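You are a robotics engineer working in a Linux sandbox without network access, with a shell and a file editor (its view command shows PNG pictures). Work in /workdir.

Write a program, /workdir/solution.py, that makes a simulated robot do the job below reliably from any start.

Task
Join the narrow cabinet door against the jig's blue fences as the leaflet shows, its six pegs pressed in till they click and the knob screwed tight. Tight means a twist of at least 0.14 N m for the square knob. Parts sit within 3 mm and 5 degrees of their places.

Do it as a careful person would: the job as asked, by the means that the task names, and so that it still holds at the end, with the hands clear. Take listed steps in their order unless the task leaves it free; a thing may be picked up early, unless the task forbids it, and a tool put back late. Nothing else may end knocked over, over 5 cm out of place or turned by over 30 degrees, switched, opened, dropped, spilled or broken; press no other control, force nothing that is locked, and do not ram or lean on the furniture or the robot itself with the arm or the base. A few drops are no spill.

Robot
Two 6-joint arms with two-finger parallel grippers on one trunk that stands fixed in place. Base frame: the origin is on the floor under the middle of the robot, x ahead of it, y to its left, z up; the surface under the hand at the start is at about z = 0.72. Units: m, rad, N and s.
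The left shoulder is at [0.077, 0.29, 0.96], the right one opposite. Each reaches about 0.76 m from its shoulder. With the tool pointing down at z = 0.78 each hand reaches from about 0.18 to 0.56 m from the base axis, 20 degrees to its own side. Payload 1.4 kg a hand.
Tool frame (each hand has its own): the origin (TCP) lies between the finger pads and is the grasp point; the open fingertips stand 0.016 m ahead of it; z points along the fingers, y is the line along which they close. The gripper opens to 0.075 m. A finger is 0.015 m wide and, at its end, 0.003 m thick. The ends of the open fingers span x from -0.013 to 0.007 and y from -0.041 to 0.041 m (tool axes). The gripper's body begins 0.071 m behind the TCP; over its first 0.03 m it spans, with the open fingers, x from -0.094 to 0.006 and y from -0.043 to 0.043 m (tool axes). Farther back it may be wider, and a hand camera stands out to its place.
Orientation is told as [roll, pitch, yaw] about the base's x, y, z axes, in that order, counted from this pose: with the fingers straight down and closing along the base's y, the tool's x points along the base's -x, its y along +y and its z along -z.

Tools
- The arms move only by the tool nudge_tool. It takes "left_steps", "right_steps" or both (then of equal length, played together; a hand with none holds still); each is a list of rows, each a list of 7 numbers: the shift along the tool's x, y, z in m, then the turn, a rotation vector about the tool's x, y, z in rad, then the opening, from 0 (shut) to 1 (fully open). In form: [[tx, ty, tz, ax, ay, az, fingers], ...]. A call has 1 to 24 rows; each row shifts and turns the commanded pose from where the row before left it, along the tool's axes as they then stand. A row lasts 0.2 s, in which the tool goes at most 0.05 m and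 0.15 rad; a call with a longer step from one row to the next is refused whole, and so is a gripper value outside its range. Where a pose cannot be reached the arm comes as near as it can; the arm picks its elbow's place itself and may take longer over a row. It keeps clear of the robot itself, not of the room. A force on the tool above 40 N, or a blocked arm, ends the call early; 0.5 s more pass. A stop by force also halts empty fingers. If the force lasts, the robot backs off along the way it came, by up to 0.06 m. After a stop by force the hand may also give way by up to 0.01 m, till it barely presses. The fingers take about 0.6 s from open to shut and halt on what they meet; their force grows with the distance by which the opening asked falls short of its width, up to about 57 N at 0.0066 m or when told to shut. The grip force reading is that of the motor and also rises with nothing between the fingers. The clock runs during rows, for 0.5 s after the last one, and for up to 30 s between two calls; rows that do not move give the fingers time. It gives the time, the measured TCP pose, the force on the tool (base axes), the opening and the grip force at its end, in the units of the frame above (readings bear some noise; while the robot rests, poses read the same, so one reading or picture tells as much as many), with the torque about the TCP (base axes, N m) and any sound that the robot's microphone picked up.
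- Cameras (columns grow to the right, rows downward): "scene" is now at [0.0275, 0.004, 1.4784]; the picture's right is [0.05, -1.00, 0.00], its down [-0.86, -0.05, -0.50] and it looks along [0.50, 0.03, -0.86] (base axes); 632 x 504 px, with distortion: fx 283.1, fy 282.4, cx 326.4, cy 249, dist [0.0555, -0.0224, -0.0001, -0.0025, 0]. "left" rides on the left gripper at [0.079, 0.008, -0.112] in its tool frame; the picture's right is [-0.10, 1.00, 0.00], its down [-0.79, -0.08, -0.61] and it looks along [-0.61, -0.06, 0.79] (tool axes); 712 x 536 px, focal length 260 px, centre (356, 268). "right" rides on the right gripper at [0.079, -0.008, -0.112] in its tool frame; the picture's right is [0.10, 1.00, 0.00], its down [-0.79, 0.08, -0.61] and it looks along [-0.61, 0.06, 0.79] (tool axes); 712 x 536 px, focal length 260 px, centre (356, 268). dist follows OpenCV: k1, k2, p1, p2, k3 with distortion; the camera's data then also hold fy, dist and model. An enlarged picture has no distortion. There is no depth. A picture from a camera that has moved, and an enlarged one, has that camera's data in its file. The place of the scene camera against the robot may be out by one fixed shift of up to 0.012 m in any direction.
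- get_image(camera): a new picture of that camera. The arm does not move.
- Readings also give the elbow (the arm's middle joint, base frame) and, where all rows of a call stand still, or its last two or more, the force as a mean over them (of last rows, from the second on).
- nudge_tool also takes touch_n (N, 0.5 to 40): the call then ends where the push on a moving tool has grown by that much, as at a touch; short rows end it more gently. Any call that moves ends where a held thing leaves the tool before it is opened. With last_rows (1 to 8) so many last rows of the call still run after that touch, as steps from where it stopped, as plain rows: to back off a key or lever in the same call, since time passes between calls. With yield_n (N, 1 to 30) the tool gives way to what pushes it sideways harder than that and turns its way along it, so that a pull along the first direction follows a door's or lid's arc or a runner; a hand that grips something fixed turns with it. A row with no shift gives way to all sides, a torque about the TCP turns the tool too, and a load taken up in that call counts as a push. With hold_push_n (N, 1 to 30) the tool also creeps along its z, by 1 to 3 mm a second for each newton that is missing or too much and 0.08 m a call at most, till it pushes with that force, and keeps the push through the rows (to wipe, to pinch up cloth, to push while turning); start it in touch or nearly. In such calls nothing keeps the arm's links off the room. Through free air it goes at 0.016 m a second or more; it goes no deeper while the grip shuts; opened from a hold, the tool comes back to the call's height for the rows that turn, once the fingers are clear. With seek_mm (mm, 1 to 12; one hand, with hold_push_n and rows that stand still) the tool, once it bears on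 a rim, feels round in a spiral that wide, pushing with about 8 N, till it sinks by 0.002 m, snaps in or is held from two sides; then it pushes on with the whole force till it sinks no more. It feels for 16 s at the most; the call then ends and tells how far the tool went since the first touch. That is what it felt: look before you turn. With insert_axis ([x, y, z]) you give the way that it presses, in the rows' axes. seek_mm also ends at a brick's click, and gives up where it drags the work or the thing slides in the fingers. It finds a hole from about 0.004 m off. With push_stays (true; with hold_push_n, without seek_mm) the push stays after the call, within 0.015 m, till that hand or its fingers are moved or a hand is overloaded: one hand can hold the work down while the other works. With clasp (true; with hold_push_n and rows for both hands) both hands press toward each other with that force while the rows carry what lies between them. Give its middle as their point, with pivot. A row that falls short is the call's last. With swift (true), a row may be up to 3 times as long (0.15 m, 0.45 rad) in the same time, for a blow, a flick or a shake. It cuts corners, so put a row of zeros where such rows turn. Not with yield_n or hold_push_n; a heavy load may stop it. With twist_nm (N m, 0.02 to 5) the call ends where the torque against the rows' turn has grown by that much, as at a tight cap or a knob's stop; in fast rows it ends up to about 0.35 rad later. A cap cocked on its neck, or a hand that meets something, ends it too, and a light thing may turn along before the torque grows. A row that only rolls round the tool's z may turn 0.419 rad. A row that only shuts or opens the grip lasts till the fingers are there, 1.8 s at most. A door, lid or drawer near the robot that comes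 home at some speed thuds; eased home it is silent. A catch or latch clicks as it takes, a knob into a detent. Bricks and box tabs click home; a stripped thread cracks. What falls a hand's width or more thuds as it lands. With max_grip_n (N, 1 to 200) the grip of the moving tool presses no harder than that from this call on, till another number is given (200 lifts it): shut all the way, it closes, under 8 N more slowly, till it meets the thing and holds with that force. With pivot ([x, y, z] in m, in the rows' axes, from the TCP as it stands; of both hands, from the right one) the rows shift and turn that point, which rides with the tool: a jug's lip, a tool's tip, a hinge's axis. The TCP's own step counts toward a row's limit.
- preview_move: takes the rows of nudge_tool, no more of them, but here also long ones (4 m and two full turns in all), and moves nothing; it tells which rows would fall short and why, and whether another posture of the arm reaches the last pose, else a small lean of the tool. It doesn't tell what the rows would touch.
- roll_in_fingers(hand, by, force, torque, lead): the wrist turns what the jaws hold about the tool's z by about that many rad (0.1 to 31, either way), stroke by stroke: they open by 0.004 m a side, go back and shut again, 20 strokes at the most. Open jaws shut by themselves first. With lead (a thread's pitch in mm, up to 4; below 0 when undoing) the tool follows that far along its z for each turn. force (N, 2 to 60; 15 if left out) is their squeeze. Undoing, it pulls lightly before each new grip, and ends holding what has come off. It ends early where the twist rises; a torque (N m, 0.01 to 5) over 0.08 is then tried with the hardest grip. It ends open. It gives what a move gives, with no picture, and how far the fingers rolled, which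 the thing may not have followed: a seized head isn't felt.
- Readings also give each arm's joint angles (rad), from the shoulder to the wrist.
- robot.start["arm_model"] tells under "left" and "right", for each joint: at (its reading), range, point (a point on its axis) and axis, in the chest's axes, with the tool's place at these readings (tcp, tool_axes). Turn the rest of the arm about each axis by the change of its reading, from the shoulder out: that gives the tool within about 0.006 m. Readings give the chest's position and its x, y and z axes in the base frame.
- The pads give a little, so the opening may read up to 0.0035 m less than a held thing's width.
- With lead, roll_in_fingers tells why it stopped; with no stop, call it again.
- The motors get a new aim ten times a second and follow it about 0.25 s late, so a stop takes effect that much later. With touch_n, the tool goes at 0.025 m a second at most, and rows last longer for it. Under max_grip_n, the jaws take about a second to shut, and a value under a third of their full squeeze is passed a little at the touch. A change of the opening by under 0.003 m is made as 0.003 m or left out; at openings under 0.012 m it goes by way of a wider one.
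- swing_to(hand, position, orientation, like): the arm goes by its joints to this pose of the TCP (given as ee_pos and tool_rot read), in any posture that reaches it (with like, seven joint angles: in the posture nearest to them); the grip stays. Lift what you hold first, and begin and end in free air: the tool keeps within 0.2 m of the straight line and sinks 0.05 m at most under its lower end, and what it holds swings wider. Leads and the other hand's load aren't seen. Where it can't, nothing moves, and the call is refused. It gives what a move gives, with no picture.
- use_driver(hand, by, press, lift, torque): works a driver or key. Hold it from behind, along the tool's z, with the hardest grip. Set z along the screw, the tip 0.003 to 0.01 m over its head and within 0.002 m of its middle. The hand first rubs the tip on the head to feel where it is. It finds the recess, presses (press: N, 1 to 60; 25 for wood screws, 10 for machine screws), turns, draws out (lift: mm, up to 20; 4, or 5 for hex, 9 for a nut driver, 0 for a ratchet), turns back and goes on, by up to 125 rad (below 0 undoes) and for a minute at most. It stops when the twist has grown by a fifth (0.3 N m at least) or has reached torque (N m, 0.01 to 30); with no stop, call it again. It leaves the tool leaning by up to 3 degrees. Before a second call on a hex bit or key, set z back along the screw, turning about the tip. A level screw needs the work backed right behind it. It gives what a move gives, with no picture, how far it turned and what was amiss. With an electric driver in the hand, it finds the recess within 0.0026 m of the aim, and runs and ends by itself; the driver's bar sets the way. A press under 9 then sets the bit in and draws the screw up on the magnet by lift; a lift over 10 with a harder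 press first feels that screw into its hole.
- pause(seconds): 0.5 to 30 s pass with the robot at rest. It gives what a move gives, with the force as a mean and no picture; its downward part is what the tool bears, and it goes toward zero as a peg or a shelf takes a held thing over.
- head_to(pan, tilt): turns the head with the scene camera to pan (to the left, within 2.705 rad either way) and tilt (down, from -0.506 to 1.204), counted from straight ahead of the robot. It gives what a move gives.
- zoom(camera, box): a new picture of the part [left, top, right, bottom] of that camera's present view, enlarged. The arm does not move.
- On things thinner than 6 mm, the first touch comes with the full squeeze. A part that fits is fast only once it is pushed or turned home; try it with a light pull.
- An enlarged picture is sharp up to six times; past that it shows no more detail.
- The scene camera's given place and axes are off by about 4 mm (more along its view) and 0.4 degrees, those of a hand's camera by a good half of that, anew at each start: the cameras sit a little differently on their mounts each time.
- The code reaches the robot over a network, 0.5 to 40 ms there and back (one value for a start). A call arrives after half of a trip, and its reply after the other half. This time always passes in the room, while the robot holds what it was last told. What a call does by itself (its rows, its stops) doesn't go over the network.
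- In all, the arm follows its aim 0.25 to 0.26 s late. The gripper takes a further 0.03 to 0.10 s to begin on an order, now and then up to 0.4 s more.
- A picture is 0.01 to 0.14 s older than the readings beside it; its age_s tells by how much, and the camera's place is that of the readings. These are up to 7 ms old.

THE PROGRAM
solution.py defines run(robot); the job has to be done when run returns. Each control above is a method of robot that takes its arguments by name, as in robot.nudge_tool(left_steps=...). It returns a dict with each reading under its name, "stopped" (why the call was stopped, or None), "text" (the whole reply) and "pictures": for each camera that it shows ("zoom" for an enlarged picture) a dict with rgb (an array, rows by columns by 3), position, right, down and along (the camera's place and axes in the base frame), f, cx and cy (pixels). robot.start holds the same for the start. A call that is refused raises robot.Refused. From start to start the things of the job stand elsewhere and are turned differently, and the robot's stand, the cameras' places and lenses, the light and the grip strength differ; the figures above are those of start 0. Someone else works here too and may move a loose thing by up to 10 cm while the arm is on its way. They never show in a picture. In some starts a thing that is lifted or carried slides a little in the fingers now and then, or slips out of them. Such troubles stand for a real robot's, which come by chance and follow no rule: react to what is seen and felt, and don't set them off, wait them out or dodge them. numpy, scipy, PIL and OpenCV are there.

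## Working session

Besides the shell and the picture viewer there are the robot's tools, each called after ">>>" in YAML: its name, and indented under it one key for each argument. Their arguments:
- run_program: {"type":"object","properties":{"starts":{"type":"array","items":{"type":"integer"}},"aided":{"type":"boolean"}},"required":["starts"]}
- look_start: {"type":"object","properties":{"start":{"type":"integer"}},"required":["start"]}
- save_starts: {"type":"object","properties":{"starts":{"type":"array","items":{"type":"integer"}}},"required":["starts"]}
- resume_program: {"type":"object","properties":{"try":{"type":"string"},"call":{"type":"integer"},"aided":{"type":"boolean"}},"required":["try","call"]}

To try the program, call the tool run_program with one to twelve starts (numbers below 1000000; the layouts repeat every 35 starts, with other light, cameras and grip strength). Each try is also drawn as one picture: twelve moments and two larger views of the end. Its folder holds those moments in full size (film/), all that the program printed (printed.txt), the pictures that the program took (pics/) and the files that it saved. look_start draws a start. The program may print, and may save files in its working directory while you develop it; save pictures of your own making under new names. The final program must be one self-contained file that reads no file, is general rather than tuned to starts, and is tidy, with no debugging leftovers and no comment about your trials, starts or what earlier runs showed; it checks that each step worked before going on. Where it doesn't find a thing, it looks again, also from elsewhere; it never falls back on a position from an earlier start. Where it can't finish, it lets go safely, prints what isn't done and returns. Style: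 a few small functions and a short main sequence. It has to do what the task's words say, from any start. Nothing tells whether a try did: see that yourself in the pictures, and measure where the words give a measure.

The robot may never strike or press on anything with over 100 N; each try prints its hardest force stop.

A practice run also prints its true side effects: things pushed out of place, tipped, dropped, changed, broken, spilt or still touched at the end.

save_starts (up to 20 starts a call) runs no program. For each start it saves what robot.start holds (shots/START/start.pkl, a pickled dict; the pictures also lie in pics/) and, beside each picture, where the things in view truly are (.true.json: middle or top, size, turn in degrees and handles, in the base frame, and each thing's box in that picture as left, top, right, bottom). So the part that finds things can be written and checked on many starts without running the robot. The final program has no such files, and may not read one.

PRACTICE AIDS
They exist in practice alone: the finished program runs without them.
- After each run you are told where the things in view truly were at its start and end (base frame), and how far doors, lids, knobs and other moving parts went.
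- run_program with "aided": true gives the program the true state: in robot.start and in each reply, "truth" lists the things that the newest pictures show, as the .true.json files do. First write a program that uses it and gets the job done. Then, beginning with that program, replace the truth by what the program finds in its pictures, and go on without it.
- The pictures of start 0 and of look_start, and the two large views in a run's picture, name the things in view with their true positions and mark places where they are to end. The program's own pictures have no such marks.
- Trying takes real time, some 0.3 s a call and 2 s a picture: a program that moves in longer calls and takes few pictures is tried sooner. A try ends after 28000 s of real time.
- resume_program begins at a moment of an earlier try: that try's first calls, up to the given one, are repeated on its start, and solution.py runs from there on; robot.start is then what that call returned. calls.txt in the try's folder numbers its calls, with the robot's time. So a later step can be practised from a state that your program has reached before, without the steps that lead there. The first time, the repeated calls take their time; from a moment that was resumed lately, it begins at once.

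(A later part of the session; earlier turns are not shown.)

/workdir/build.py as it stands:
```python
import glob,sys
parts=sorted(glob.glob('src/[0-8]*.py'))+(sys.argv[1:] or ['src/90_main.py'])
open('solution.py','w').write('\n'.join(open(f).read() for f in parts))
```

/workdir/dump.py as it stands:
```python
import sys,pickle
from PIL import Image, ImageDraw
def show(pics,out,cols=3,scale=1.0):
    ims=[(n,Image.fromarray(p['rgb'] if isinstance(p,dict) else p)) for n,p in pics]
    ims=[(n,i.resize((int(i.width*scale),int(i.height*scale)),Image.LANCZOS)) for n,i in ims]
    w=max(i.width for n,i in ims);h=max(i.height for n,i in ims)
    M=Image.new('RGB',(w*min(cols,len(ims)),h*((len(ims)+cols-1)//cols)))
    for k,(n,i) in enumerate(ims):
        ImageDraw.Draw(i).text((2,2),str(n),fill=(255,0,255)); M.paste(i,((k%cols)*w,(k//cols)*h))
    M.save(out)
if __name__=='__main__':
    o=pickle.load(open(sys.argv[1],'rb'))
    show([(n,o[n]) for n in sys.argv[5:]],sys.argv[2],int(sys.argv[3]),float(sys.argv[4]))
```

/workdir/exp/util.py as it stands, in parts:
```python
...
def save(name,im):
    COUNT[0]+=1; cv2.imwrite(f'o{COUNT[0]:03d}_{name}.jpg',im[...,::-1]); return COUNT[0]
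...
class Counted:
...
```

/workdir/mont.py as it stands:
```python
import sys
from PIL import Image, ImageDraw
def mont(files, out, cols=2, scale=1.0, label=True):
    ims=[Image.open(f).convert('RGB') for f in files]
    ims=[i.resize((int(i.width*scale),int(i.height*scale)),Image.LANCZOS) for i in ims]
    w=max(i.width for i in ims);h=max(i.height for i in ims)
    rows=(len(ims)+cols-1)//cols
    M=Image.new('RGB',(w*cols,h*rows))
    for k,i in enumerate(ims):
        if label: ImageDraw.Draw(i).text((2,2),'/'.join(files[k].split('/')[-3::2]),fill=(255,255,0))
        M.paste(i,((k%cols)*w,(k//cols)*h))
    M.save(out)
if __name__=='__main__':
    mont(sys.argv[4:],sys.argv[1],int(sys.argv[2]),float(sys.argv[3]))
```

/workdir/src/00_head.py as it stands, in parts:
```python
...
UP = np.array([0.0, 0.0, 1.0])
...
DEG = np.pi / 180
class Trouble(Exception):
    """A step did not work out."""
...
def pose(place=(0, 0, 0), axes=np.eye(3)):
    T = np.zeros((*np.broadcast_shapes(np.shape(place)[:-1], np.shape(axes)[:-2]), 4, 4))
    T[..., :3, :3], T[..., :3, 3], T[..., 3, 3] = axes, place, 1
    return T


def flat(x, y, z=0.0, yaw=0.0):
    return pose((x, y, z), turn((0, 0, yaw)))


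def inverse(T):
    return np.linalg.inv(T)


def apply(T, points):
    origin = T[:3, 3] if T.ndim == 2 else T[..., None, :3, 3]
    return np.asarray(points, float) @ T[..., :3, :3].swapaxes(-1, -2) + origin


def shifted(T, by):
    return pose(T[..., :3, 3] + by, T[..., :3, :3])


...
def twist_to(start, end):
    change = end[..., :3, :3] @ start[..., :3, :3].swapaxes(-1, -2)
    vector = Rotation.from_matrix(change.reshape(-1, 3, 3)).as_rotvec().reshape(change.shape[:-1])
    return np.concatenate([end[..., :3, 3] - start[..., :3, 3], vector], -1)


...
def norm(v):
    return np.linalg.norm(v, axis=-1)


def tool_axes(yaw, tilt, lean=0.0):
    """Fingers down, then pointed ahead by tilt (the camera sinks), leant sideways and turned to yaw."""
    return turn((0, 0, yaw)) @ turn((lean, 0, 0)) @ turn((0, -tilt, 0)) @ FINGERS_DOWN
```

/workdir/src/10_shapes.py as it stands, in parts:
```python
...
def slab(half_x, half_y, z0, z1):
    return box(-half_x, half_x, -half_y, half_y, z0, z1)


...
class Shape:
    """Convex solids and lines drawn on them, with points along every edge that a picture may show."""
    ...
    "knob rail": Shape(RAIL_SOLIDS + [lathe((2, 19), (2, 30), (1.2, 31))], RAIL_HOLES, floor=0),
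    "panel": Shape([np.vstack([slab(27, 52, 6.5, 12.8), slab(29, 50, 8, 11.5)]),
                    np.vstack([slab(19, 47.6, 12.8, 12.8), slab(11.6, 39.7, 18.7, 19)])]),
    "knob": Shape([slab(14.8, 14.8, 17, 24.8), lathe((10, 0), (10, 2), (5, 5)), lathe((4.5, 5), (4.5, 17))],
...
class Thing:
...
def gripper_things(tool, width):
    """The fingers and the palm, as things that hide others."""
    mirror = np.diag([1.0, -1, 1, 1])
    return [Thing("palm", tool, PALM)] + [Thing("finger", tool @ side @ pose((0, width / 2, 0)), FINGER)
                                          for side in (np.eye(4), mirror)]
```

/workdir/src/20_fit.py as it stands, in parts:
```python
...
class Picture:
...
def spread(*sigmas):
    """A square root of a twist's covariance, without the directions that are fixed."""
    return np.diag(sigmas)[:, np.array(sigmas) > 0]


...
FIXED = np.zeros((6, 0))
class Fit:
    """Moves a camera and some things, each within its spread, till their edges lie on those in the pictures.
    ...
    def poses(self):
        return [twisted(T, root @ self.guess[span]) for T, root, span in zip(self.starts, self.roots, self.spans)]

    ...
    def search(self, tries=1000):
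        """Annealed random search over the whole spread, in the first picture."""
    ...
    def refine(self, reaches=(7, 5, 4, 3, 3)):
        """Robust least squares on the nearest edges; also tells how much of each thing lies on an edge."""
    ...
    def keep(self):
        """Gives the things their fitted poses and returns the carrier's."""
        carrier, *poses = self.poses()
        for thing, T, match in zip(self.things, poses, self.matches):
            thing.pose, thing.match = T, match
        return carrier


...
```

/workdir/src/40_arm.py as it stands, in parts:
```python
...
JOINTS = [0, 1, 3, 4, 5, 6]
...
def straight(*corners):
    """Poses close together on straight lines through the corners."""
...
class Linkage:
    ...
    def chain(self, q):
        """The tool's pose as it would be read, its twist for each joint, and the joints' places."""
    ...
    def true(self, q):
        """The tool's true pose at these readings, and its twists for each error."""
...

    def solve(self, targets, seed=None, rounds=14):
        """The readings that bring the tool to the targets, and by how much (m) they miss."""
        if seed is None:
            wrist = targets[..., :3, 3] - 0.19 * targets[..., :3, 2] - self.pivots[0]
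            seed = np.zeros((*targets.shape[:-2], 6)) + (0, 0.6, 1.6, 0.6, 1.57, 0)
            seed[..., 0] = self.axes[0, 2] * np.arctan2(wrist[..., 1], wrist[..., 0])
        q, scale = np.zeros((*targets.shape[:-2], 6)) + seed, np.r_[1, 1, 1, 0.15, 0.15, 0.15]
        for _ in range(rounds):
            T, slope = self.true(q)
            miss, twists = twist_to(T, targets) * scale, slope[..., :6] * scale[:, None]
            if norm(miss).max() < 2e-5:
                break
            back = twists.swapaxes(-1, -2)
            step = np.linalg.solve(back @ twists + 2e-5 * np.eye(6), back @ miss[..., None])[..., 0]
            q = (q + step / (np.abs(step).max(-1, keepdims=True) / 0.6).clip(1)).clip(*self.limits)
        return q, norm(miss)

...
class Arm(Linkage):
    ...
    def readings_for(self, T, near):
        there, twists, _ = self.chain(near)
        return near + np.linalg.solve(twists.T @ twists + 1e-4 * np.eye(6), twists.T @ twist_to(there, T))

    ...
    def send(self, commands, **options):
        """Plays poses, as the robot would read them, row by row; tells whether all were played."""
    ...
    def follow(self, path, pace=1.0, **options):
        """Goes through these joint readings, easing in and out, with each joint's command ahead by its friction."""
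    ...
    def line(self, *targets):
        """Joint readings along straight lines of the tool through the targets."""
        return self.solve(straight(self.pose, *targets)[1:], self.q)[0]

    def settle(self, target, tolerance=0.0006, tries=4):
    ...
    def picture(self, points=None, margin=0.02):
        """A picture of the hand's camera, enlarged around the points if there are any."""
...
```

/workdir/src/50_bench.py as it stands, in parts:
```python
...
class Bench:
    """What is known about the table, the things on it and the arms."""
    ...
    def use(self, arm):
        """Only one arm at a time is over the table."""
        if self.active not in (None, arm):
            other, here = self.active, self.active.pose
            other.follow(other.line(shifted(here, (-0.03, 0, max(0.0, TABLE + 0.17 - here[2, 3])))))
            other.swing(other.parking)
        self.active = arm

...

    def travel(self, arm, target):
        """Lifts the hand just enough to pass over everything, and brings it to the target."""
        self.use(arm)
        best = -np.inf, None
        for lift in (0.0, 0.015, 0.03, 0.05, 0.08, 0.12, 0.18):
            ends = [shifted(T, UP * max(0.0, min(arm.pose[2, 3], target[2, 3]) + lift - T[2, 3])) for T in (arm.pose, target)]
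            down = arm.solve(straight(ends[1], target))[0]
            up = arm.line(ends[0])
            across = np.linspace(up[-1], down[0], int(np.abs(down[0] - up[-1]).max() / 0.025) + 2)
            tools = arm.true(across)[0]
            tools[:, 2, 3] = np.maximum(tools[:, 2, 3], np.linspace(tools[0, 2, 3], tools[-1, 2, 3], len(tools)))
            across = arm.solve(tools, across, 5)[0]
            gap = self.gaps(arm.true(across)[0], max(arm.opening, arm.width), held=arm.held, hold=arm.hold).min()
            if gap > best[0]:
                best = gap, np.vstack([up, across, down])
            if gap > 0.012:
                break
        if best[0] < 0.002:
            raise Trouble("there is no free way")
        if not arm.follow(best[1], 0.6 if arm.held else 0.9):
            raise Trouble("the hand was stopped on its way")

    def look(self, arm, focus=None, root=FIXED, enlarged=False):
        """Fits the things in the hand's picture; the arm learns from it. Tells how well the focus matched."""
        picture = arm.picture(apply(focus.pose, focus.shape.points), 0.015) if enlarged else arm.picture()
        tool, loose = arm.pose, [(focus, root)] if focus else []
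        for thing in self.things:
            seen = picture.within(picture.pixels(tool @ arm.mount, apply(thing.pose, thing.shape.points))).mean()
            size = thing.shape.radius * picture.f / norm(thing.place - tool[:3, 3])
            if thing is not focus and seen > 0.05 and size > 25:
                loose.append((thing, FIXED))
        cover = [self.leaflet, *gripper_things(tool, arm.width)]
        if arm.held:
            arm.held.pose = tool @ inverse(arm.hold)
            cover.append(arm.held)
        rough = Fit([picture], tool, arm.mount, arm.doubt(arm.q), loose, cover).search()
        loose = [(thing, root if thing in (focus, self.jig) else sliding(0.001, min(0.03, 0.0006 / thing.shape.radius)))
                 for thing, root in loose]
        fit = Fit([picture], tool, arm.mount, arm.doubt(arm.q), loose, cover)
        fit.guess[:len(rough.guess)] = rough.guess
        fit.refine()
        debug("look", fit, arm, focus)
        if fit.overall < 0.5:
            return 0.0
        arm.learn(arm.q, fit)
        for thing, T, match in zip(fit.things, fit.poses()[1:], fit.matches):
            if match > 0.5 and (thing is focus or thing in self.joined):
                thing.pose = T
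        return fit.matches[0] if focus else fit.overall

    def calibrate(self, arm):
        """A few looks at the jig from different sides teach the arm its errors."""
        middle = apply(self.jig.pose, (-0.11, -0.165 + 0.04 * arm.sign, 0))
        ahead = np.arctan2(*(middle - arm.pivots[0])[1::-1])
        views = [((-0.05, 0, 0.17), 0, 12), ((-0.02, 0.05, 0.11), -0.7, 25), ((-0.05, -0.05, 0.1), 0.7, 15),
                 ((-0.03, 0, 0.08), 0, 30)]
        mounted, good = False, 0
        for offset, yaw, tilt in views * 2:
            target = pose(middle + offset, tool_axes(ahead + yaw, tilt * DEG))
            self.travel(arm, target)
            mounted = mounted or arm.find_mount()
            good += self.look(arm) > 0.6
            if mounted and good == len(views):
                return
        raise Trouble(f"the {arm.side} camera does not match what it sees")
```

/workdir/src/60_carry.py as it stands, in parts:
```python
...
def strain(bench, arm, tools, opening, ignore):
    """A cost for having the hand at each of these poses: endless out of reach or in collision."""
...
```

View /tmp/m.png

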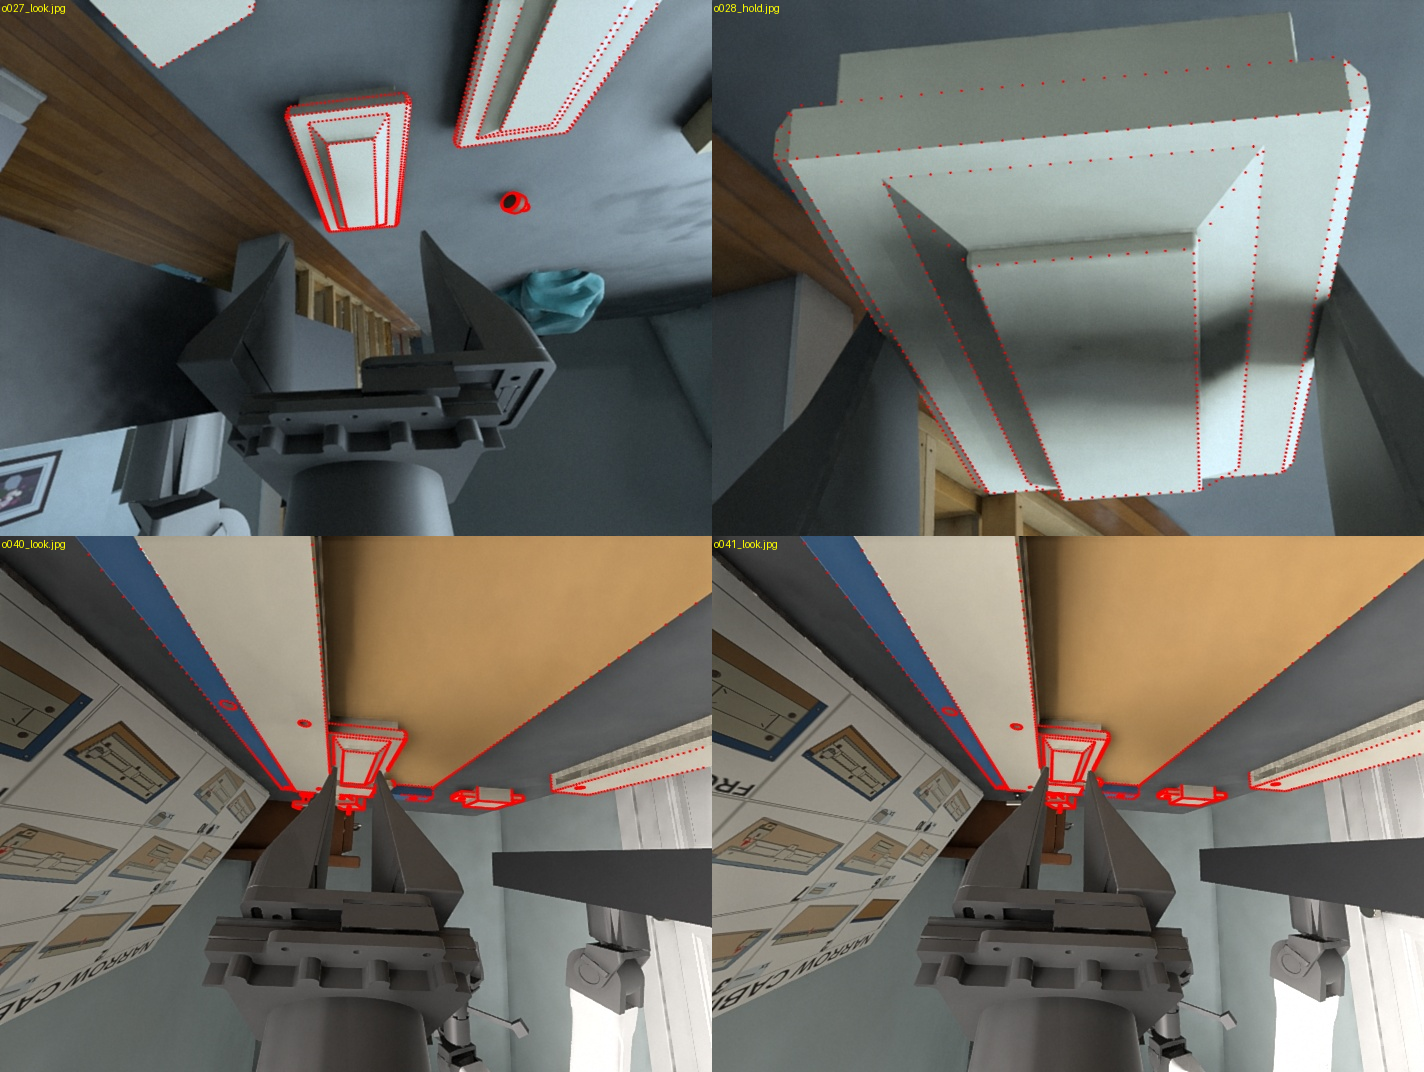

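```bash
cd /workdir && python - <<'E'
import re
s=open('src/40_arm.py').read()
old=s[s.index("            back = twists.swapaxes(-1, -2)\n"):s.index("        return q, norm(miss)")]
new='''            pull = np.einsum("...ij,...i->...j", twists, miss)
            free = ~((q <= self.limits[0]) & (pull < 0) | (q >= self.limits[1]) & (pull > 0))
            twists = twists * free[..., None, :]
            damping = (2e-5 + 0.02 * norm(miss) + 0.3 * norm(miss) ** 2)[..., None, None] * np.eye(6)
            step = np.linalg.solve(twists.swapaxes(-1, -2) @ twists + damping, (pull * free)[..., None])[..., 0]
            q = (q + step).clip(*self.limits)
'''
s=s.replace(old,new)
s=s.replace('''        return self.solve(straight(self.pose, *targets)[1:], self.q)[0]
''','''        path, miss = self.solve(straight(self.pose, *targets)[1:], self.q)
        if miss.max() > 0.006:
            raise Trouble("the way is out of reach")
        return path
''')
open('src/40_arm.py','w').write(s)
E
python t_ik.py | awk 'NR%5==1 || NR%5==0'
cat > t_ik2.py <<'E'
from dev import *
start=pickle.load(open('shots/0/start.pkl','rb'))
class R: pass
r=R(); r.start=start
arm=Arm(r,'right'); rng=np.random.default_rng(0)
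q=rng.uniform(*arm.limits,(200000,6)); T=arm.true(q)[0]
ok=(T[:,2,3]>0.72)&(T[:,2,3]<0.85)&(T[:,0,3]>0.2)&(T[:,2,2]<-0.55)&(np.abs(q[:,0])<1.5)&(q[:,1]>-0.6)
T=T[ok][:600]; q=q[ok][:600]
for rounds in (10,14,20,30):
    t=time.time(); s,m=arm.solve(T,rounds=rounds); print(rounds,len(T),(m<3e-4).mean(),time.time()-t)
print(q[m>3e-4][:8])
E
python t_ik2.py; ls runs/010_start3/pics | sed -n '60,80p' | tr '\n' ' '
```

```text
[-1.18  0.15  1.5   1.49  1.57 -0.28] [[-2.55 -1.51  0.36 -1.51  0.06 -2.03]
[0.47 0.07 0.89] [0.74 1.27 0.36 1.38 1.58 0.06] 19.6 [0.43 0.04 0.84]
[0.47 0.07 0.89] [0.74 1.17 0.36 1.3  1.58 0.06] 66.6 [0.46 0.06 0.89]
[0.49 0.12 0.83] [0.8  1.31 0.36 1.04 1.88 0.75] 19.3 [0.49 0.11 0.83]
[0.49 0.12 0.83] [0.8  1.31 0.36 1.04 1.88 0.75] 19.3 [0.49 0.11 0.83]
[0.47 0.02 0.82] [ 0.67  1.06  0.84  1.03  1.4  -0.7 ] 0.0 [0.47 0.02 0.82]
[0.47 0.02 0.82] [ 0.67  1.06  0.84  1.03  1.4  -0.7 ] 0.0 [0.47 0.02 0.82]
[0.48 0.07 0.8 ] [0.72 0.99 1.12 0.5  1.59 0.03] 0.0 [0.48 0.07 0.8 ]
[0.48 0.07 0.8 ] [0.72 0.99 1.12 0.5  1.59 0.03] 0.0 [0.48 0.07 0.8 ]
10 600 1.0 0.04440498352050781
14 600 1.0 0.04700279235839844
20 600 1.0 0.04626941680908203
30 600 1.0 0.0460965633392334
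[]
102_left.png 116_zoom.json 116_zoom.png 118_zoom.json 118_zoom.png 119_left.json 119_left.png 127_left.json 127_left.png 134_right.json 134_right.png 143_right.json 143_right.png 146_right.json 146_right.png 155_right.json 155_right.png 162_left.json 162_left.png 173_zoom.json 173_zoom.png 
```

```bash
cd /workdir && sed -i 's/(2e-5 + 0.02 \* norm(miss) + 0.3 \* norm(miss) \*\* 2)/(2e-5 + 0.2 * norm(miss))/' src/40_arm.py && python t_ik.py | sed -n 3,12p; python t_ik2.py; cat > t_panel.py <<'E'
from dev import *
import json
from PIL import Image
def load(p):
    d=json.load(open(p+'.json')); d['rgb']=np.array(Image.open(p+'.png').convert('RGB')); return d
import glob
z=sorted(glob.glob('runs/010_start3/pics/*zoom.png')); print(z[-3:])
d=load(z[-2][:-4]); print({k:v for k,v in d.items() if k!='rgb'})
E
python t_panel.py
```

```text
[0.47 0.07 0.89] [0.74 1.17 0.38 1.27 1.58 0.06] 19.3 [0.46 0.06 0.89]
[0.47 0.07 0.89] [0.74 1.18 0.36 1.29 1.58 0.06] 18.9 [0.46 0.06 0.88]
[0.47 0.07 0.89] [0.74 1.18 0.36 1.28 1.58 0.06] 19.1 [0.46 0.06 0.89]
[0.47 0.07 0.89] [0.74 1.18 0.36 1.28 1.58 0.06] 18.7 [0.46 0.06 0.89]
[0.47 0.07 0.89] [0.74 1.18 0.36 1.28 1.58 0.06] 18.7 [0.46 0.06 0.89]
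[0.49 0.12 0.83] [0.8  1.29 0.41 1.01 1.88 0.75] 20.3 [0.49 0.11 0.83]
[0.49 0.12 0.83] [0.8  1.31 0.37 1.03 1.88 0.75] 19.7 [0.49 0.11 0.83]
[0.49 0.12 0.83] [0.8  1.32 0.36 1.04 1.88 0.75] 19.4 [0.49 0.11 0.82]
[0.49 0.12 0.83] [0.8  1.31 0.36 1.04 1.88 0.75] 20.5 [0.49 0.11 0.83]
[0.49 0.12 0.83] [0.8  1.31 0.36 1.04 1.88 0.75] 19.3 [0.49 0.11 0.83]
10 600 0.5966666666666667 0.043942928314208984
14 600 0.9133333333333333 0.059632062911987305
20 600 0.9983333333333333 0.0843958854675293
30 600 1.0 0.10077619552612305
[]
['runs/010_start3/pics/118_zoom.png', 'runs/010_start3/pics/173_zoom.png', 'runs/010_start3/pics/175_zoom.png']
{'position': [0.2889, -0.1172, 0.8356], 'right': [0.9419, -0.3357, 0.0087], 'down': [-0.1421, -0.3748, 0.9162], 'along': [-0.3043, -0.8642, -0.4007], 'f': 1076.8, 'cx': 397.8, 'cy': 405.0, 'age_s': 0.033}
```

```bash
cd /workdir && sed -i 's/(2e-5 + 0.2 \* norm(miss))/(2e-5 + 0.2 * norm(miss) ** 2 \/ (norm(miss) + 0.01))/; s/seed=None, rounds=14/seed=None, rounds=18/' src/40_arm.py && python t_ik.py | sed -n 3,12p | cut -c50-; python t_ik2.py; cat >> dev.py <<'E'
import json
from PIL import Image
def load(p):
    d=json.load(open(p+'.json')); d['rgb']=np.array(Image.open(p+'.png').convert('RGB')); return Picture(d)
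E
cat > t_panel.py <<'E'
from dev import *
pic=load('runs/010_start3/pics/173_zoom'); cam=pic.told
t=Thing('panel',flat(0.242,-0.24,0.755,np.arctan2(cam[1,2],cam[0,2])+np.pi/2))
best=max((Fit([pic],cam,np.eye(4),FIXED,[(t,spread(.008,.008,.008,.03,.03,.08))]).search().refine((12,9,7,5,4,3,3)) for _ in range(8)),key=lambda f:f.matches[0]); best.keep(); print(t.match,t.pose)
# corners of the foot in the picture
sgn=np.sign(apply(inverse(t.pose),cam[:3,3])[1])
for px in ((840-712,54),(1290-712,13),(836-712,105),(1297-712,63)):
    ray=inverse(t.pose)[:3,:3]@cam[:3,:3]@np.r_[(np.array(px)-pic.centre)/pic.f,1]; eye=apply(inverse(t.pose),cam[:3,3])
    print((eye+ray*(sgn*0.052-eye[1])/ray[1])*1000)
E
python t_panel.py
```

```text
18.7 [0.46 0.06 0.89]
18.7 [0.46 0.06 0.89]
18.7 [0.46 0.06 0.89]
18.7 [0.46 0.06 0.89]
18.7 [0.46 0.06 0.89]
21.8 [0.49 0.11 0.83]
19.3 [0.49 0.11 0.83]
19.3 [0.49 0.11 0.83]
19.3 [0.49 0.11 0.83]
19.3 [0.49 0.11 0.83]
10 600 0.815 0.045156240463256836
14 600 0.99 0.06120920181274414
20 600 1.0 0.07245588302612305
30 600 1.0 0.07267308235168457
[]
0.9063670411985019 [[ 0.97  0.26  0.03  0.24]
 [-0.25  0.97 -0.02 -0.24]
 [-0.03  0.01  1.    0.76]
 [ 0.    0.    0.    1.  ]]
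[-22.45  52.     0.54]
[22.6  52.    0.68]
[-22.5   52.     6.87]
[22.61 52.    6.85]
```

```bash
cd /workdir && python - <<'E'
s=open('src/10_shapes.py').read()
s=s.replace('''    "panel": Shape([np.vstack([slab(27, 52, 6.5, 12.8), slab(29, 50, 8, 11.5)]),
                    np.vstack([slab(19, 47.6, 12.8, 12.8), slab(11.6, 39.7, 18.7, 19)])]),''','''    "panel": Shape([slab(22.5, 52, 0, 9), np.vstack([slab(27, 52, 6.3, 12.7), slab(29, 50, 7.8, 11.3)]),
                    np.vstack([slab(19, 47.6, 12.7, 12.7), slab(11.6, 39.7, 18.7, 19)])], floor=0),''')
open('src/10_shapes.py','w').write(s)
s=open('src/50_bench.py').read()
old=s[s.index("    def travel(self"):s.index("    def look(self")]
new='''    def travel(self, arm, target):
        """Lifts the hand just enough to pass over everything, and brings it to the target."""
        self.use(arm)
        here, best = arm.pose, (0.0, None)
        if arm.solve(target)[1] > 0.003:
            raise Trouble("the place is out of reach")
        for lift in (0.0, 0.015, 0.03, 0.05, 0.08, 0.12, 0.18):
            ends = [shifted(T, UP * max(0.0, min(here[2, 3], target[2, 3]) + lift - T[2, 3])) for T in (here, target)]
            up, down = arm.solve(straight(here, ends[0]), arm.q)[0], arm.solve(straight(ends[1], target))[0]
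            across = np.linspace(up[-1], down[0], int(np.abs(down[0] - up[-1]).max() / 0.025) + 2)
            tools = arm.true(across)[0]
            tools[:, 2, 3] = np.maximum(tools[:, 2, 3], np.linspace(tools[0, 2, 3], tools[-1, 2, 3], len(tools)))
            path = np.vstack([up, arm.solve(tools, across, 5)[0], down])
            tools = arm.true(path)[0]
            gaps = self.gaps(tools, max(arm.opening, arm.width), held=arm.held, hold=arm.hold)
            gap = gaps[len(up):-len(down)].min()
            legs_free = gaps[:len(up)].min() > min(0, gaps[0]) - 0.002 and gaps[-len(down):].min() > 0
            if legs_free and gap > best[0] and np.abs(np.diff(path, axis=0)).max() < 0.3:
                best = gap, path
            if best[0] > 0.012:
                break
        if best[0] < 0.002:
            raise Trouble("there is no free way")
        if not arm.follow(best[1], 0.6 if arm.held else 0.9):
            raise Trouble("the hand was stopped on its way")

'''
s=s.replace(old,new)
s=s.replace('''            target = pose(middle + offset, tool_axes(ahead + yaw, tilt * DEG))
            self.travel(arm, target)
''','''            targets = np.array([pose(middle + offset, tool_axes(ahead + yaw, (tilt + more) * DEG)) for more in range(0, 31, 5)])
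            self.travel(arm, targets[(strain(self, arm, targets, 0.075, []) + 0.2 * np.arange(len(targets))).argmin()])
''')
open('src/50_bench.py','w').write(s)
E
cat > exp/e3.py <<'E'
def run(robot):
    b=Bench(Counted(robot)); arm=b.arms[1]; b.calibrate(arm)
    T=pose(apply(b.jig.pose,(-0.07,-0.25,0.06)),tool_axes(0.5,45*DEG))
    b.travel(arm,T); b.look(arm)
    rows=[]; q0=arm.readings_for(arm.command,arm.q); rng=np.random.default_rng(1)
    steps=list(np.r_[np.arange(1,13),np.arange(11,-13,-1),np.arange(-11,1)][:,None]*0.0015*np.array([.6,1,1,1.4,1.4,1.4]))
    steps+=list(rng.normal(size=(30,6))*0.01)
    for d in steps:
        c=arm.chain(q0+d)[0]; arm.send([c,c])
        pic=arm.picture(); tool=arm.pose
        fit=Fit([pic],tool,arm.mount,spread(*[.004]*3,*[.02]*3),[(t,FIXED) for t in b.things if t.kind!='peg'],[b.leaflet,*gripper_things(tool,arm.width)]).refine((9,7,5,4,3,3,2))
        seen=arm.solve(fit.poses()[0],arm.q)[0]
        rows.append(np.r_[q0+d,arm.q,seen,np.array(arm.reply['right_joint angles'])[JOINTS],fit.overall,arm.force])
    np.save('out.npy',rows)
E
python build.py exp/util.py exp/e3.py
```

```text
(no output)
```

>>> run_program:
  starts: [0,3]

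```text
start 0: the program ran to its end; ended at 112 s after 179 calls; force stops 0; side effects: none; picture: runs/011_start0/film.png
truly, at the start (base frame, m): door stile middle [0.411, 0.11, 0.729], turned -90.0 degrees; door stile middle [0.344, 0.085, 0.729], turned 87.0 degrees; door rail middle [0.398, 0.464, 0.729], turned -99.0 degrees; door rail middle [0.378, 0.33, 0.729], turned -107.0 degrees; knob rail middle [0.51, 0.411, 0.735], turned 42.0 degrees; raised panel middle [0.399, -0.322, 0.729], turned -159.0 degrees; raised panel middle [0.452, -0.163, 0.729], turned -57.0 degrees; walnut peg middle [0.573, -0.091, 0.727], turned 126.0 degrees; walnut peg middle [0.55, -0.18, 0.737], turned -90.0 degrees; walnut peg middle [0.497, -0.301, 0.727], turned 64.0 degrees; walnut peg middle [0.61, -0.093, 0.727], turned -129.0 degrees; walnut peg middle [0.6, -0.18, 0.737], turned -90.0 degrees; walnut peg middle [0.6, -0.226, 0.737], turned -90.0 degrees; square knob middle [0.665, 0.387, 0.732], turned 21.0 degrees; peg holder middle [0.575, -0.18, 0.729], turned -90.0 degrees
truly, at the end (base frame, m): door stile middle [0.411, 0.11, 0.729], turned -90.0 degrees; door stile middle [0.344, 0.085, 0.729], turned 87.0 degrees; door rail middle [0.398, 0.464, 0.729], turned -99.0 degrees; door rail middle [0.378, 0.33, 0.729], turned -107.0 degrees; knob rail middle [0.51, 0.411, 0.735], turned 42.0 degrees; raised panel middle [0.399, -0.322, 0.729], turned -159.0 degrees; raised panel middle [0.452, -0.163, 0.729], turned -57.0 degrees; walnut peg middle [0.573, -0.091, 0.727], turned 126.0 degrees; walnut peg middle [0.55, -0.18, 0.737], turned -90.0 degrees; walnut peg middle [0.497, -0.301, 0.727], turned 64.0 degrees; walnut peg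 middle [0.61, -0.093, 0.727], turned -129.0 degrees; walnut peg middle [0.6, -0.18, 0.737], turned -90.0 degrees; walnut peg middle [0.6, -0.226, 0.737], turned -90.0 degrees; square knob middle [0.665, 0.387, 0.732], turned 21.0 degrees; peg holder middle [0.575, -0.18, 0.729], turned -90.0 degrees; leaflet middle [0.777, 0.078, 0.853], turned -93.0 degrees

start 3: the program ran to its end; ended at 111 s after 179 calls; force stops 0; side effects: none; picture: runs/011_start3/film.png
truly, at the start (base frame, m): door stile middle [0.32, 0.05, 0.729], turned -90.0 degrees; door stile middle [0.226, 0.014, 0.729], turned 89.0 degrees; door rail middle [0.3, 0.378, 0.729], turned -131.0 degrees; door rail middle [0.27, 0.264, 0.729], turned -88.0 degrees; knob rail middle [0.457, 0.359, 0.735], turned -158.0 degrees; raised panel middle [0.243, -0.247, 0.729], turned -106.0 degrees; raised panel middle [0.343, -0.196, 0.729], turned -104.0 degrees; walnut peg middle [0.447, -0.154, 0.727], turned 101.0 degrees; walnut peg middle [0.45, -0.23, 0.737], turned -90.0 degrees; walnut peg middle [0.348, -0.325, 0.727], turned 42.0 degrees; walnut peg middle [0.585, -0.09, 0.727], turned 30.0 degrees; walnut peg middle [0.599, -0.201, 0.727], turned 115.0 degrees; walnut peg middle [0.625, -0.274, 0.727], turned 168.0 degrees; square knob middle [0.533, 0.374, 0.732], turned 20.0 degrees; peg holder middle [0.475, -0.23, 0.729], turned -90.0 degrees
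truly, at the end (base frame, m): door stile middle [0.32, 0.05, 0.729], turned -90.0 degrees; door stile middle [0.226, 0.014, 0.729], turned 89.0 degrees; door rail middle [0.3, 0.378, 0.729], turned -131.0 degrees; door rail middle [0.27, 0.264, 0.729], turned -88.0 degrees; knob rail middle [0.457, 0.359, 0.735], turned -158.0 degrees; raised panel middle [0.243, -0.247, 0.729], turned -106.0 degrees; raised panel middle [0.343, -0.196, 0.729], turned -104.0 degrees; walnut peg middle [0.447, -0.154, 0.727], turned 101.0 degrees; walnut peg middle [0.45, -0.23, 0.737], turned -90.0 degrees; walnut peg middle [0.348, -0.325, 0.727], turned 42.0 degrees; walnut peg middle [0.585, -0.09, 0.727], turned 30.0 degrees; walnut peg middle [0.599, -0.201, 0.727], turned 115.0 degrees; square knob middle [0.533, 0.374, 0.732], turned 20.0 degrees; peg holder middle [0.475, -0.23, 0.729], turned -90.0 degrees; leaflet middle [0.698, 0.175, 0.853], turned -89.0 degrees
```

```bash
cd /workdir && cat > t_fine.py <<'E'
import numpy as np, cv2
im=np.full((900,1500,3),255,np.uint8)
for r,s in enumerate((0,3)):
    d=np.load(f'runs/011_start{s}/out.npy'); c,q,seen,raw=d[:,:6],d[:,6:12],d[:,12:18],d[:,18:24]
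    print(d[:,24].min())
    for j in range(6):
        ox,oy=j*250+125,r*450+225
        cv2.line(im,(ox-120,oy),(ox+120,oy),(200,200,200)); cv2.line(im,(ox,oy-200),(ox,oy+200),(200,200,200))
        cv2.line(im,(ox-120,oy+240),(ox+120,oy-240),(220,220,220))
        m=c[:48,j].mean()
        for arr,col in ((q,(255,0,0)),(seen,(0,0,255))):
            P=np.c_[ox+(c[:48,j]-m)*4000,oy-(arr[:48,j]-m)*8000].astype(np.int32); cv2.polylines(im,[P],False,col,1,cv2.LINE_AA)
cv2.imwrite('/tmp/m.png',im)
E
python t_fine.py
```

```text
0.6865828092243187
0.7563451776649747
```

View /tmp/m.png

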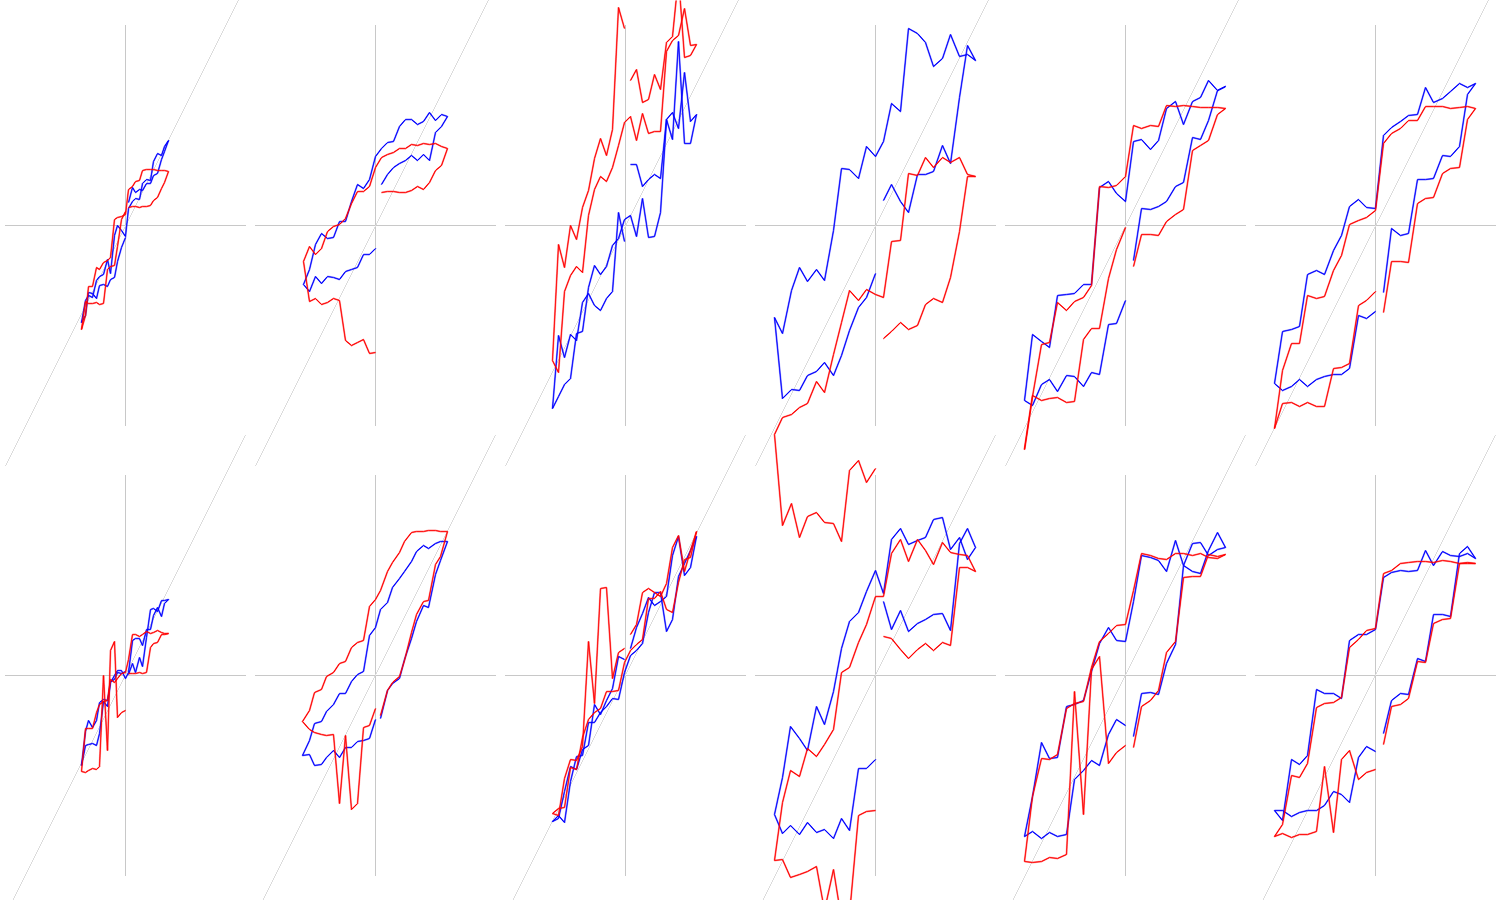

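```bash
cd /workdir && cat > t_fine2.py <<'E'
from dev import *
np.set_printoptions(precision=1)
for s in (0,3):
    class R: start=pickle.load(open(f'shots/{s}/start.pkl','rb'))
    arm=Arm(R,'right')
    d=np.load(f'runs/011_start{s}/out.npy'); c,q,seen,raw=d[:,:6],d[:,6:12],d[:,12:18],d[:,18:24]
    C,Q,S=(arm.chain(a)[0] for a in (c,q,seen)); k=np.r_[[1000]*3,[1/DEG]*3]
    for i in list(range(0,48,4))+list(range(48,78,3)): print(s,i,'read-cmd',twist_to(C[i],Q[i])*k,'seen-read',twist_to(Q[i],S[i])*k,round(d[i,24],2),d[i,25:28],'raw',(raw[i]-q[i])*1000) if s==3 or i%8==4 else 0
E
python t_fine2.py
```

```text
0 4 read-cmd [ 0.4  1.4  0.7  0.2 -0.2  0.5] seen-read [ 0.7 -0.6  0.5  0.3 -0.5  0.1] 0.77 [ 0.3 -1.1 -0.2] raw [-1.3 -1.1  2.1 -2.6 -1.3 -0. ]
0 12 read-cmd [ 1.3  1.8  3.   0.3 -0.4  0.5] seen-read [ 1.3 -1.   1.   0.3 -0.4  0. ] 0.76 [-2.5 -1.2  1.1] raw [-0.9  0.2  1.5  0.4 -1.2 -1.5]
0 20 read-cmd [-1.9 -1.2 -4.1 -0.3  0.7 -0.4] seen-read [-0.5  0.6 -0.7  0.1 -0.4  0. ] 0.76 [ 2.2  0.7 -0.8] raw [-0.3  0.5  0.   0.4  1.2 -0.2]
0 28 read-cmd [-3.3 -2.3 -6.9 -0.5  1.1 -0.4] seen-read [-0.1  0.  -1.4  0.1 -0.3  0.2] 0.77 [ 1.7  0.2 -1.1] raw [-0.7 -0.5 -0.5 -0.7  1.1 -0.1]
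0 36 read-cmd [-1.5 -2.  -6.  -0.3  0.6 -0.2] seen-read [-0.7  0.4 -1.1  0.1 -0.3  0.1] 0.77 [ 2.2  0.7 -1. ] raw [-0.7 -0.7  0.1  1.4  0.2  0.4]
0 44 read-cmd [ 2.8  1.   3.1  0.4 -0.6  0.8] seen-read [-0.6 -0.5  1.6  0.1 -0.5 -0.2] 0.74 [-0.7 -1.2  1.5] raw [-0.5  0.2  0.5 -0.2 -0.7 -0.4]
0 60 read-cmd [ 3.2  2.   3.9  0.6 -0.6 -0.4] seen-read [ 0.2  1.4  0.9  0.2 -0.5  0.2] 0.76 [0.2 0.6 1. ] raw [-0.8  0.2 -1.2  1.1 -0.2 -0.8]
3 0 read-cmd [-1.2  0.1  1.6 -0.1  0.1  0.7] seen-read [-0.   0.2 -0.1  0.1 -0.1  0.1] 0.86 [-0.3  0.5  1.3] raw [ 1.  -0.1 -1.5  1.  -0.9 -0.1]
3 4 read-cmd [ 1.4  0.4  2.7  0.3 -0.3  0.5] seen-read [ 0.4 -0.5  0.  -0.  -0.1 -0.1] 0.85 [-0.4 -0.5  0.5] raw [ 1.  -0.6 -1.8 -0.3 -0.   0.4]
3 8 read-cmd [ 1.4  1.6  2.9  0.3 -0.7  0.7] seen-read [ 1.2 -1.4 -0.2  0.  -0.  -0.2] 0.83 [-0.4 -0.9  0.8] raw [ 1.1 -0.  -3.5  2.7  1.7  0.2]
3 12 read-cmd [ 1.4  1.6  1.3  0.3 -0.4  0.6] seen-read [ 1.  -1.3 -0.4 -0.   0.  -0.1] 0.83 [-1.1 -1.   0.2] raw [ 0.1  0.7 -2.7  4.7 -0.3 -0.6]
3 16 read-cmd [ 0.2 -0.1 -1.3 -0.2  0.2  0. ] seen-read [-0.1 -0.7 -1.3 -0.  -0.  -0.1] 0.82 [-0.7  0.6 -0.8] raw [ 0.4 -0.   0.5 -0.2  1.8  0.8]
3 20 read-cmd [-2.6 -2.2 -4.4 -0.6  0.7 -0.5] seen-read [-0.5 -0.1 -1.4 -0.1  0.1 -0. ] 0.84 [ 1.1  0.2 -1. ] raw [-0.5  1.4 -0.1  0.9 -0.3 -0.6]
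3 24 read-cmd [-2.4 -1.8 -4.2 -0.5  0.8 -0.5] seen-read [ 0.1 -0.6 -1.5 -0.1 -0.  -0.1] 0.85 [ 0.5  1.5 -0.1] raw [ 0.5  1.5 -2.  -0.2  1.1  0.5]
3 28 read-cmd [-2.4 -2.  -4.1 -0.4  0.7 -0.5] seen-read [-0.2 -0.2 -1.6 -0.1  0.   0.1] 0.82 [ 0.2 -0.4 -2.1] raw [ 0.3  0.7 -1.2  0.2 -0.4 -0.1]
3 32 read-cmd [-2.6 -2.3 -5.2 -0.6  0.8 -0.6] seen-read [-0.3 -0.3 -1.8 -0.1  0.   0.1] 0.83 [ 0.6 -0.6 -1.7] raw [ 0.7  0.2 -1.8  2.1  1.9  1.7]
3 36 read-cmd [-1.  -0.5 -3.1 -0.2  0.4 -0.3] seen-read [ 0.6 -1.  -1.1  0.   0.   0.1] 0.81 [-0.6  0.  -0.3] raw [ 0.9 -0.7 -1.2 -0.  -0.1  0.5]
3 40 read-cmd [ 0.1  0.4 -0.2  0.2 -0.1  0.2] seen-read [ 1.3 -1.3 -0.4  0.  -0.1 -0. ] 0.81 [1.  0.4 1.1] raw [ 1.3  0.8 -0.8 -0.1  0.3  0.4]
3 44 read-cmd [ 1.3  2.7  3.2  0.3 -0.8  0.7] seen-read [-1.8 -0.9  0.8 -0.  -0.4 -0.6] 0.76 [ 1.  -0.8  0.6] raw [-0.3  0.6 -1.9  1.7  0.6  1.4]
3 48 read-cmd [ 0.6  0.9  2.1  0.  -0.2  0.7] seen-read [ 1.4 -1.7 -0.1  0.  -0.1 -0.1] 0.82 [-0.5 -1.3  0.6] raw [-0.6  1.2 -2.   1.2 -0.3 -0.6]
3 51 read-cmd [-0.2  1.4 -0.9  0.1  0.   0.7] seen-read [-0.5  0.6 -1.3 -0.  -0.1  0.2] 0.83 [ 1.1 -0.3 -1.2] raw [-0.1  2.   0.6 -1.7  0.3  0.5]
3 54 read-cmd [-1.5 -2.3 -3.5 -0.5  0.4 -0.7] seen-read [-0.3  0.3 -1.  -0.1 -0.1  0.1] 0.84 [ 0.2  1.2 -1.2] raw [ 1.1  1.  -0.8  1.1  1.3 -0. ]
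3 57 read-cmd [ 1.8 -0.9 -1.7 -0.1 -0.1 -0.6] seen-read [ 1.4 -2.1 -1.4 -0.1  0.  -0.3] 0.84 [ 0.1  0.3 -1.1] raw [ 0.7  2.  -2.4  1.5 -0.8 -0.4]
3 60 read-cmd [ 0.7  1.9  2.   0.7 -0.3 -0.4] seen-read [-0.2  0.8  0.1  0.1 -0.1  0.1] 0.85 [ 0.3 -0.9  1.2] raw [ 0.3  0.9 -0.1 -1.   2.1  0.8]
3 63 read-cmd [ 0.3  1.3  0.7  0.7  0.2 -0.2] seen-read [ 0.8 -0.8 -0.7  0.1  0.  -0.1] 0.84 [1.  1.3 0.2] raw [-0.9  0.9 -1.6  2.1 -1.4 -0.2]
3 66 read-cmd [ 1.3  0.4  0.1 -0.1 -0.3  0.4] seen-read [ 1.2 -1.8 -1.  -0.1 -0.1 -0.1] 0.84 [-0.7  0.4 -0.7] raw [-0.7 -0.2 -2.5  1.6  0.1  0.5]
3 69 read-cmd [ 2.4 -0.2  1.9 -0.6 -0.7 -0.1] seen-read [ 0.2  0.2 -0.1 -0.  -0.1  0.2] 0.83 [-0.2  0.5  1. ] raw [ 0.5  0.3 -1.   2.1 -1.5 -0.1]
3 72 read-cmd [-0.6  0.6 -0.5  0.2  0.2 -0.3] seen-read [ 1.4 -1.8 -0.9  0.  -0.  -0.1] 0.84 [ 0.1  0.5 -0.3] raw [-0.8  1.5 -2.3  0.6  0.3  0.3]
3 75 read-cmd [0.5 2.1 1.8 0.9 0.  0.1] seen-read [-0.   0.3 -0.1  0.2 -0.1  0.1] 0.83 [0.3 0.4 0.9] raw [ 0.2 -0.7  0.2 -0.5 -0.4 -0.5]
```

```bash
cd /workdir && cat dump.py | head -30; python - <<'E'
import pickle
d=pickle.load(open('runs/007_start0/out.pkl','rb')); print(type(d), list(d.keys()) if isinstance(d,dict) else len(d))
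E
cd runs/010_start3 && python ../../mont.py /tmp/m.png 2 1.0 pics/$(ls pics | grep right.png | sed -n 8p) pics/$(ls pics | grep right.png | sed -n 11p)
```

```text
import sys,pickle
from PIL import Image, ImageDraw
def show(pics,out,cols=3,scale=1.0):
    ims=[(n,Image.fromarray(p['rgb'] if isinstance(p,dict) else p)) for n,p in pics]
    ims=[(n,i.resize((int(i.width*scale),int(i.height*scale)),Image.LANCZOS)) for n,i in ims]
    w=max(i.width for n,i in ims);h=max(i.height for n,i in ims)
    M=Image.new('RGB',(w*min(cols,len(ims)),h*((len(ims)+cols-1)//cols)))
    for k,(n,i) in enumerate(ims):
        ImageDraw.Draw(i).text((2,2),str(n),fill=(255,0,255)); M.paste(i,((k%cols)*w,(k//cols)*h))
    M.save(out)
if __name__=='__main__':
    o=pickle.load(open(sys.argv[1],'rb'))
    show([(n,o[n]) for n in sys.argv[5:]],sys.argv[2],int(sys.argv[3]),float(sys.argv[4]))
<class 'dict'> ['s_jl', 's_jm', 's_jr', 's_rail', 's_krail', 's_pan', 's_hold', 's_sl', 's_sr', 'rail_top_full', 'rail_top', 'rail_side_full', 'rail_side', 'rail_end_full', 'rail_end', 'knob_full', 'knob', 'krail_full', 'krail', 'stile_full', 'stile', 'pan_top_full', 'pan_top', 'pan_end_full', 'pan_end', 'pan_side_full', 'pan_side', 'peg_full', 'peg', 'peg2_full', 'peg2', 'hold_full', 'hold', 'fing_full', 'fing']
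```

View /tmp/m.png

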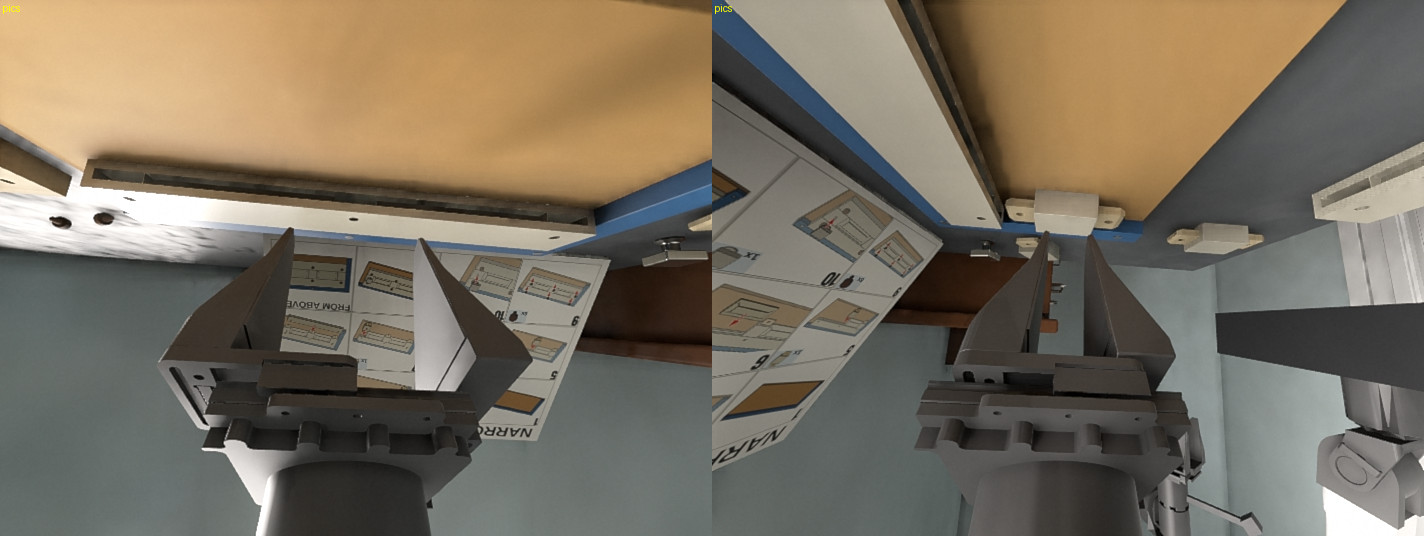

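```bash
cd /workdir
cat > t_fine3.py <<'E'
import numpy as np, cv2
im=np.full((600,1500,3),255,np.uint8)
for r,s in enumerate((0,3)):
    d=np.load(f'runs/011_start{s}/out.npy'); c,q,seen=d[:,:6],d[:,6:12],d[:,12:18]
    for j in range(6):
        ox,oy=j*250+125,r*300+150
        cv2.line(im,(ox-120,oy),(ox+120,oy),(200,200,200)); cv2.line(im,(ox,oy-140),(ox,oy+140),(200,200,200))
        for k in (-10,-5,5,10): cv2.line(im,(ox-120,oy+k*10),(ox+120,oy+k*10),(235,235,235))
        cv2.line(im,(ox-40,oy+100),(ox+40,oy-100),(200,200,200))
        for i in range(1,len(c)):
            cv2.circle(im,(int(ox+(c[i,j]-q[i-1,j])*4000),int(oy-(c[i,j]-q[i,j])*10000)),2,(255,0,0) if i<48 else (0,0,255),-1)
cv2.imwrite('/tmp/m.png',im)
E
python t_fine3.py
```

```text
(no output)
```

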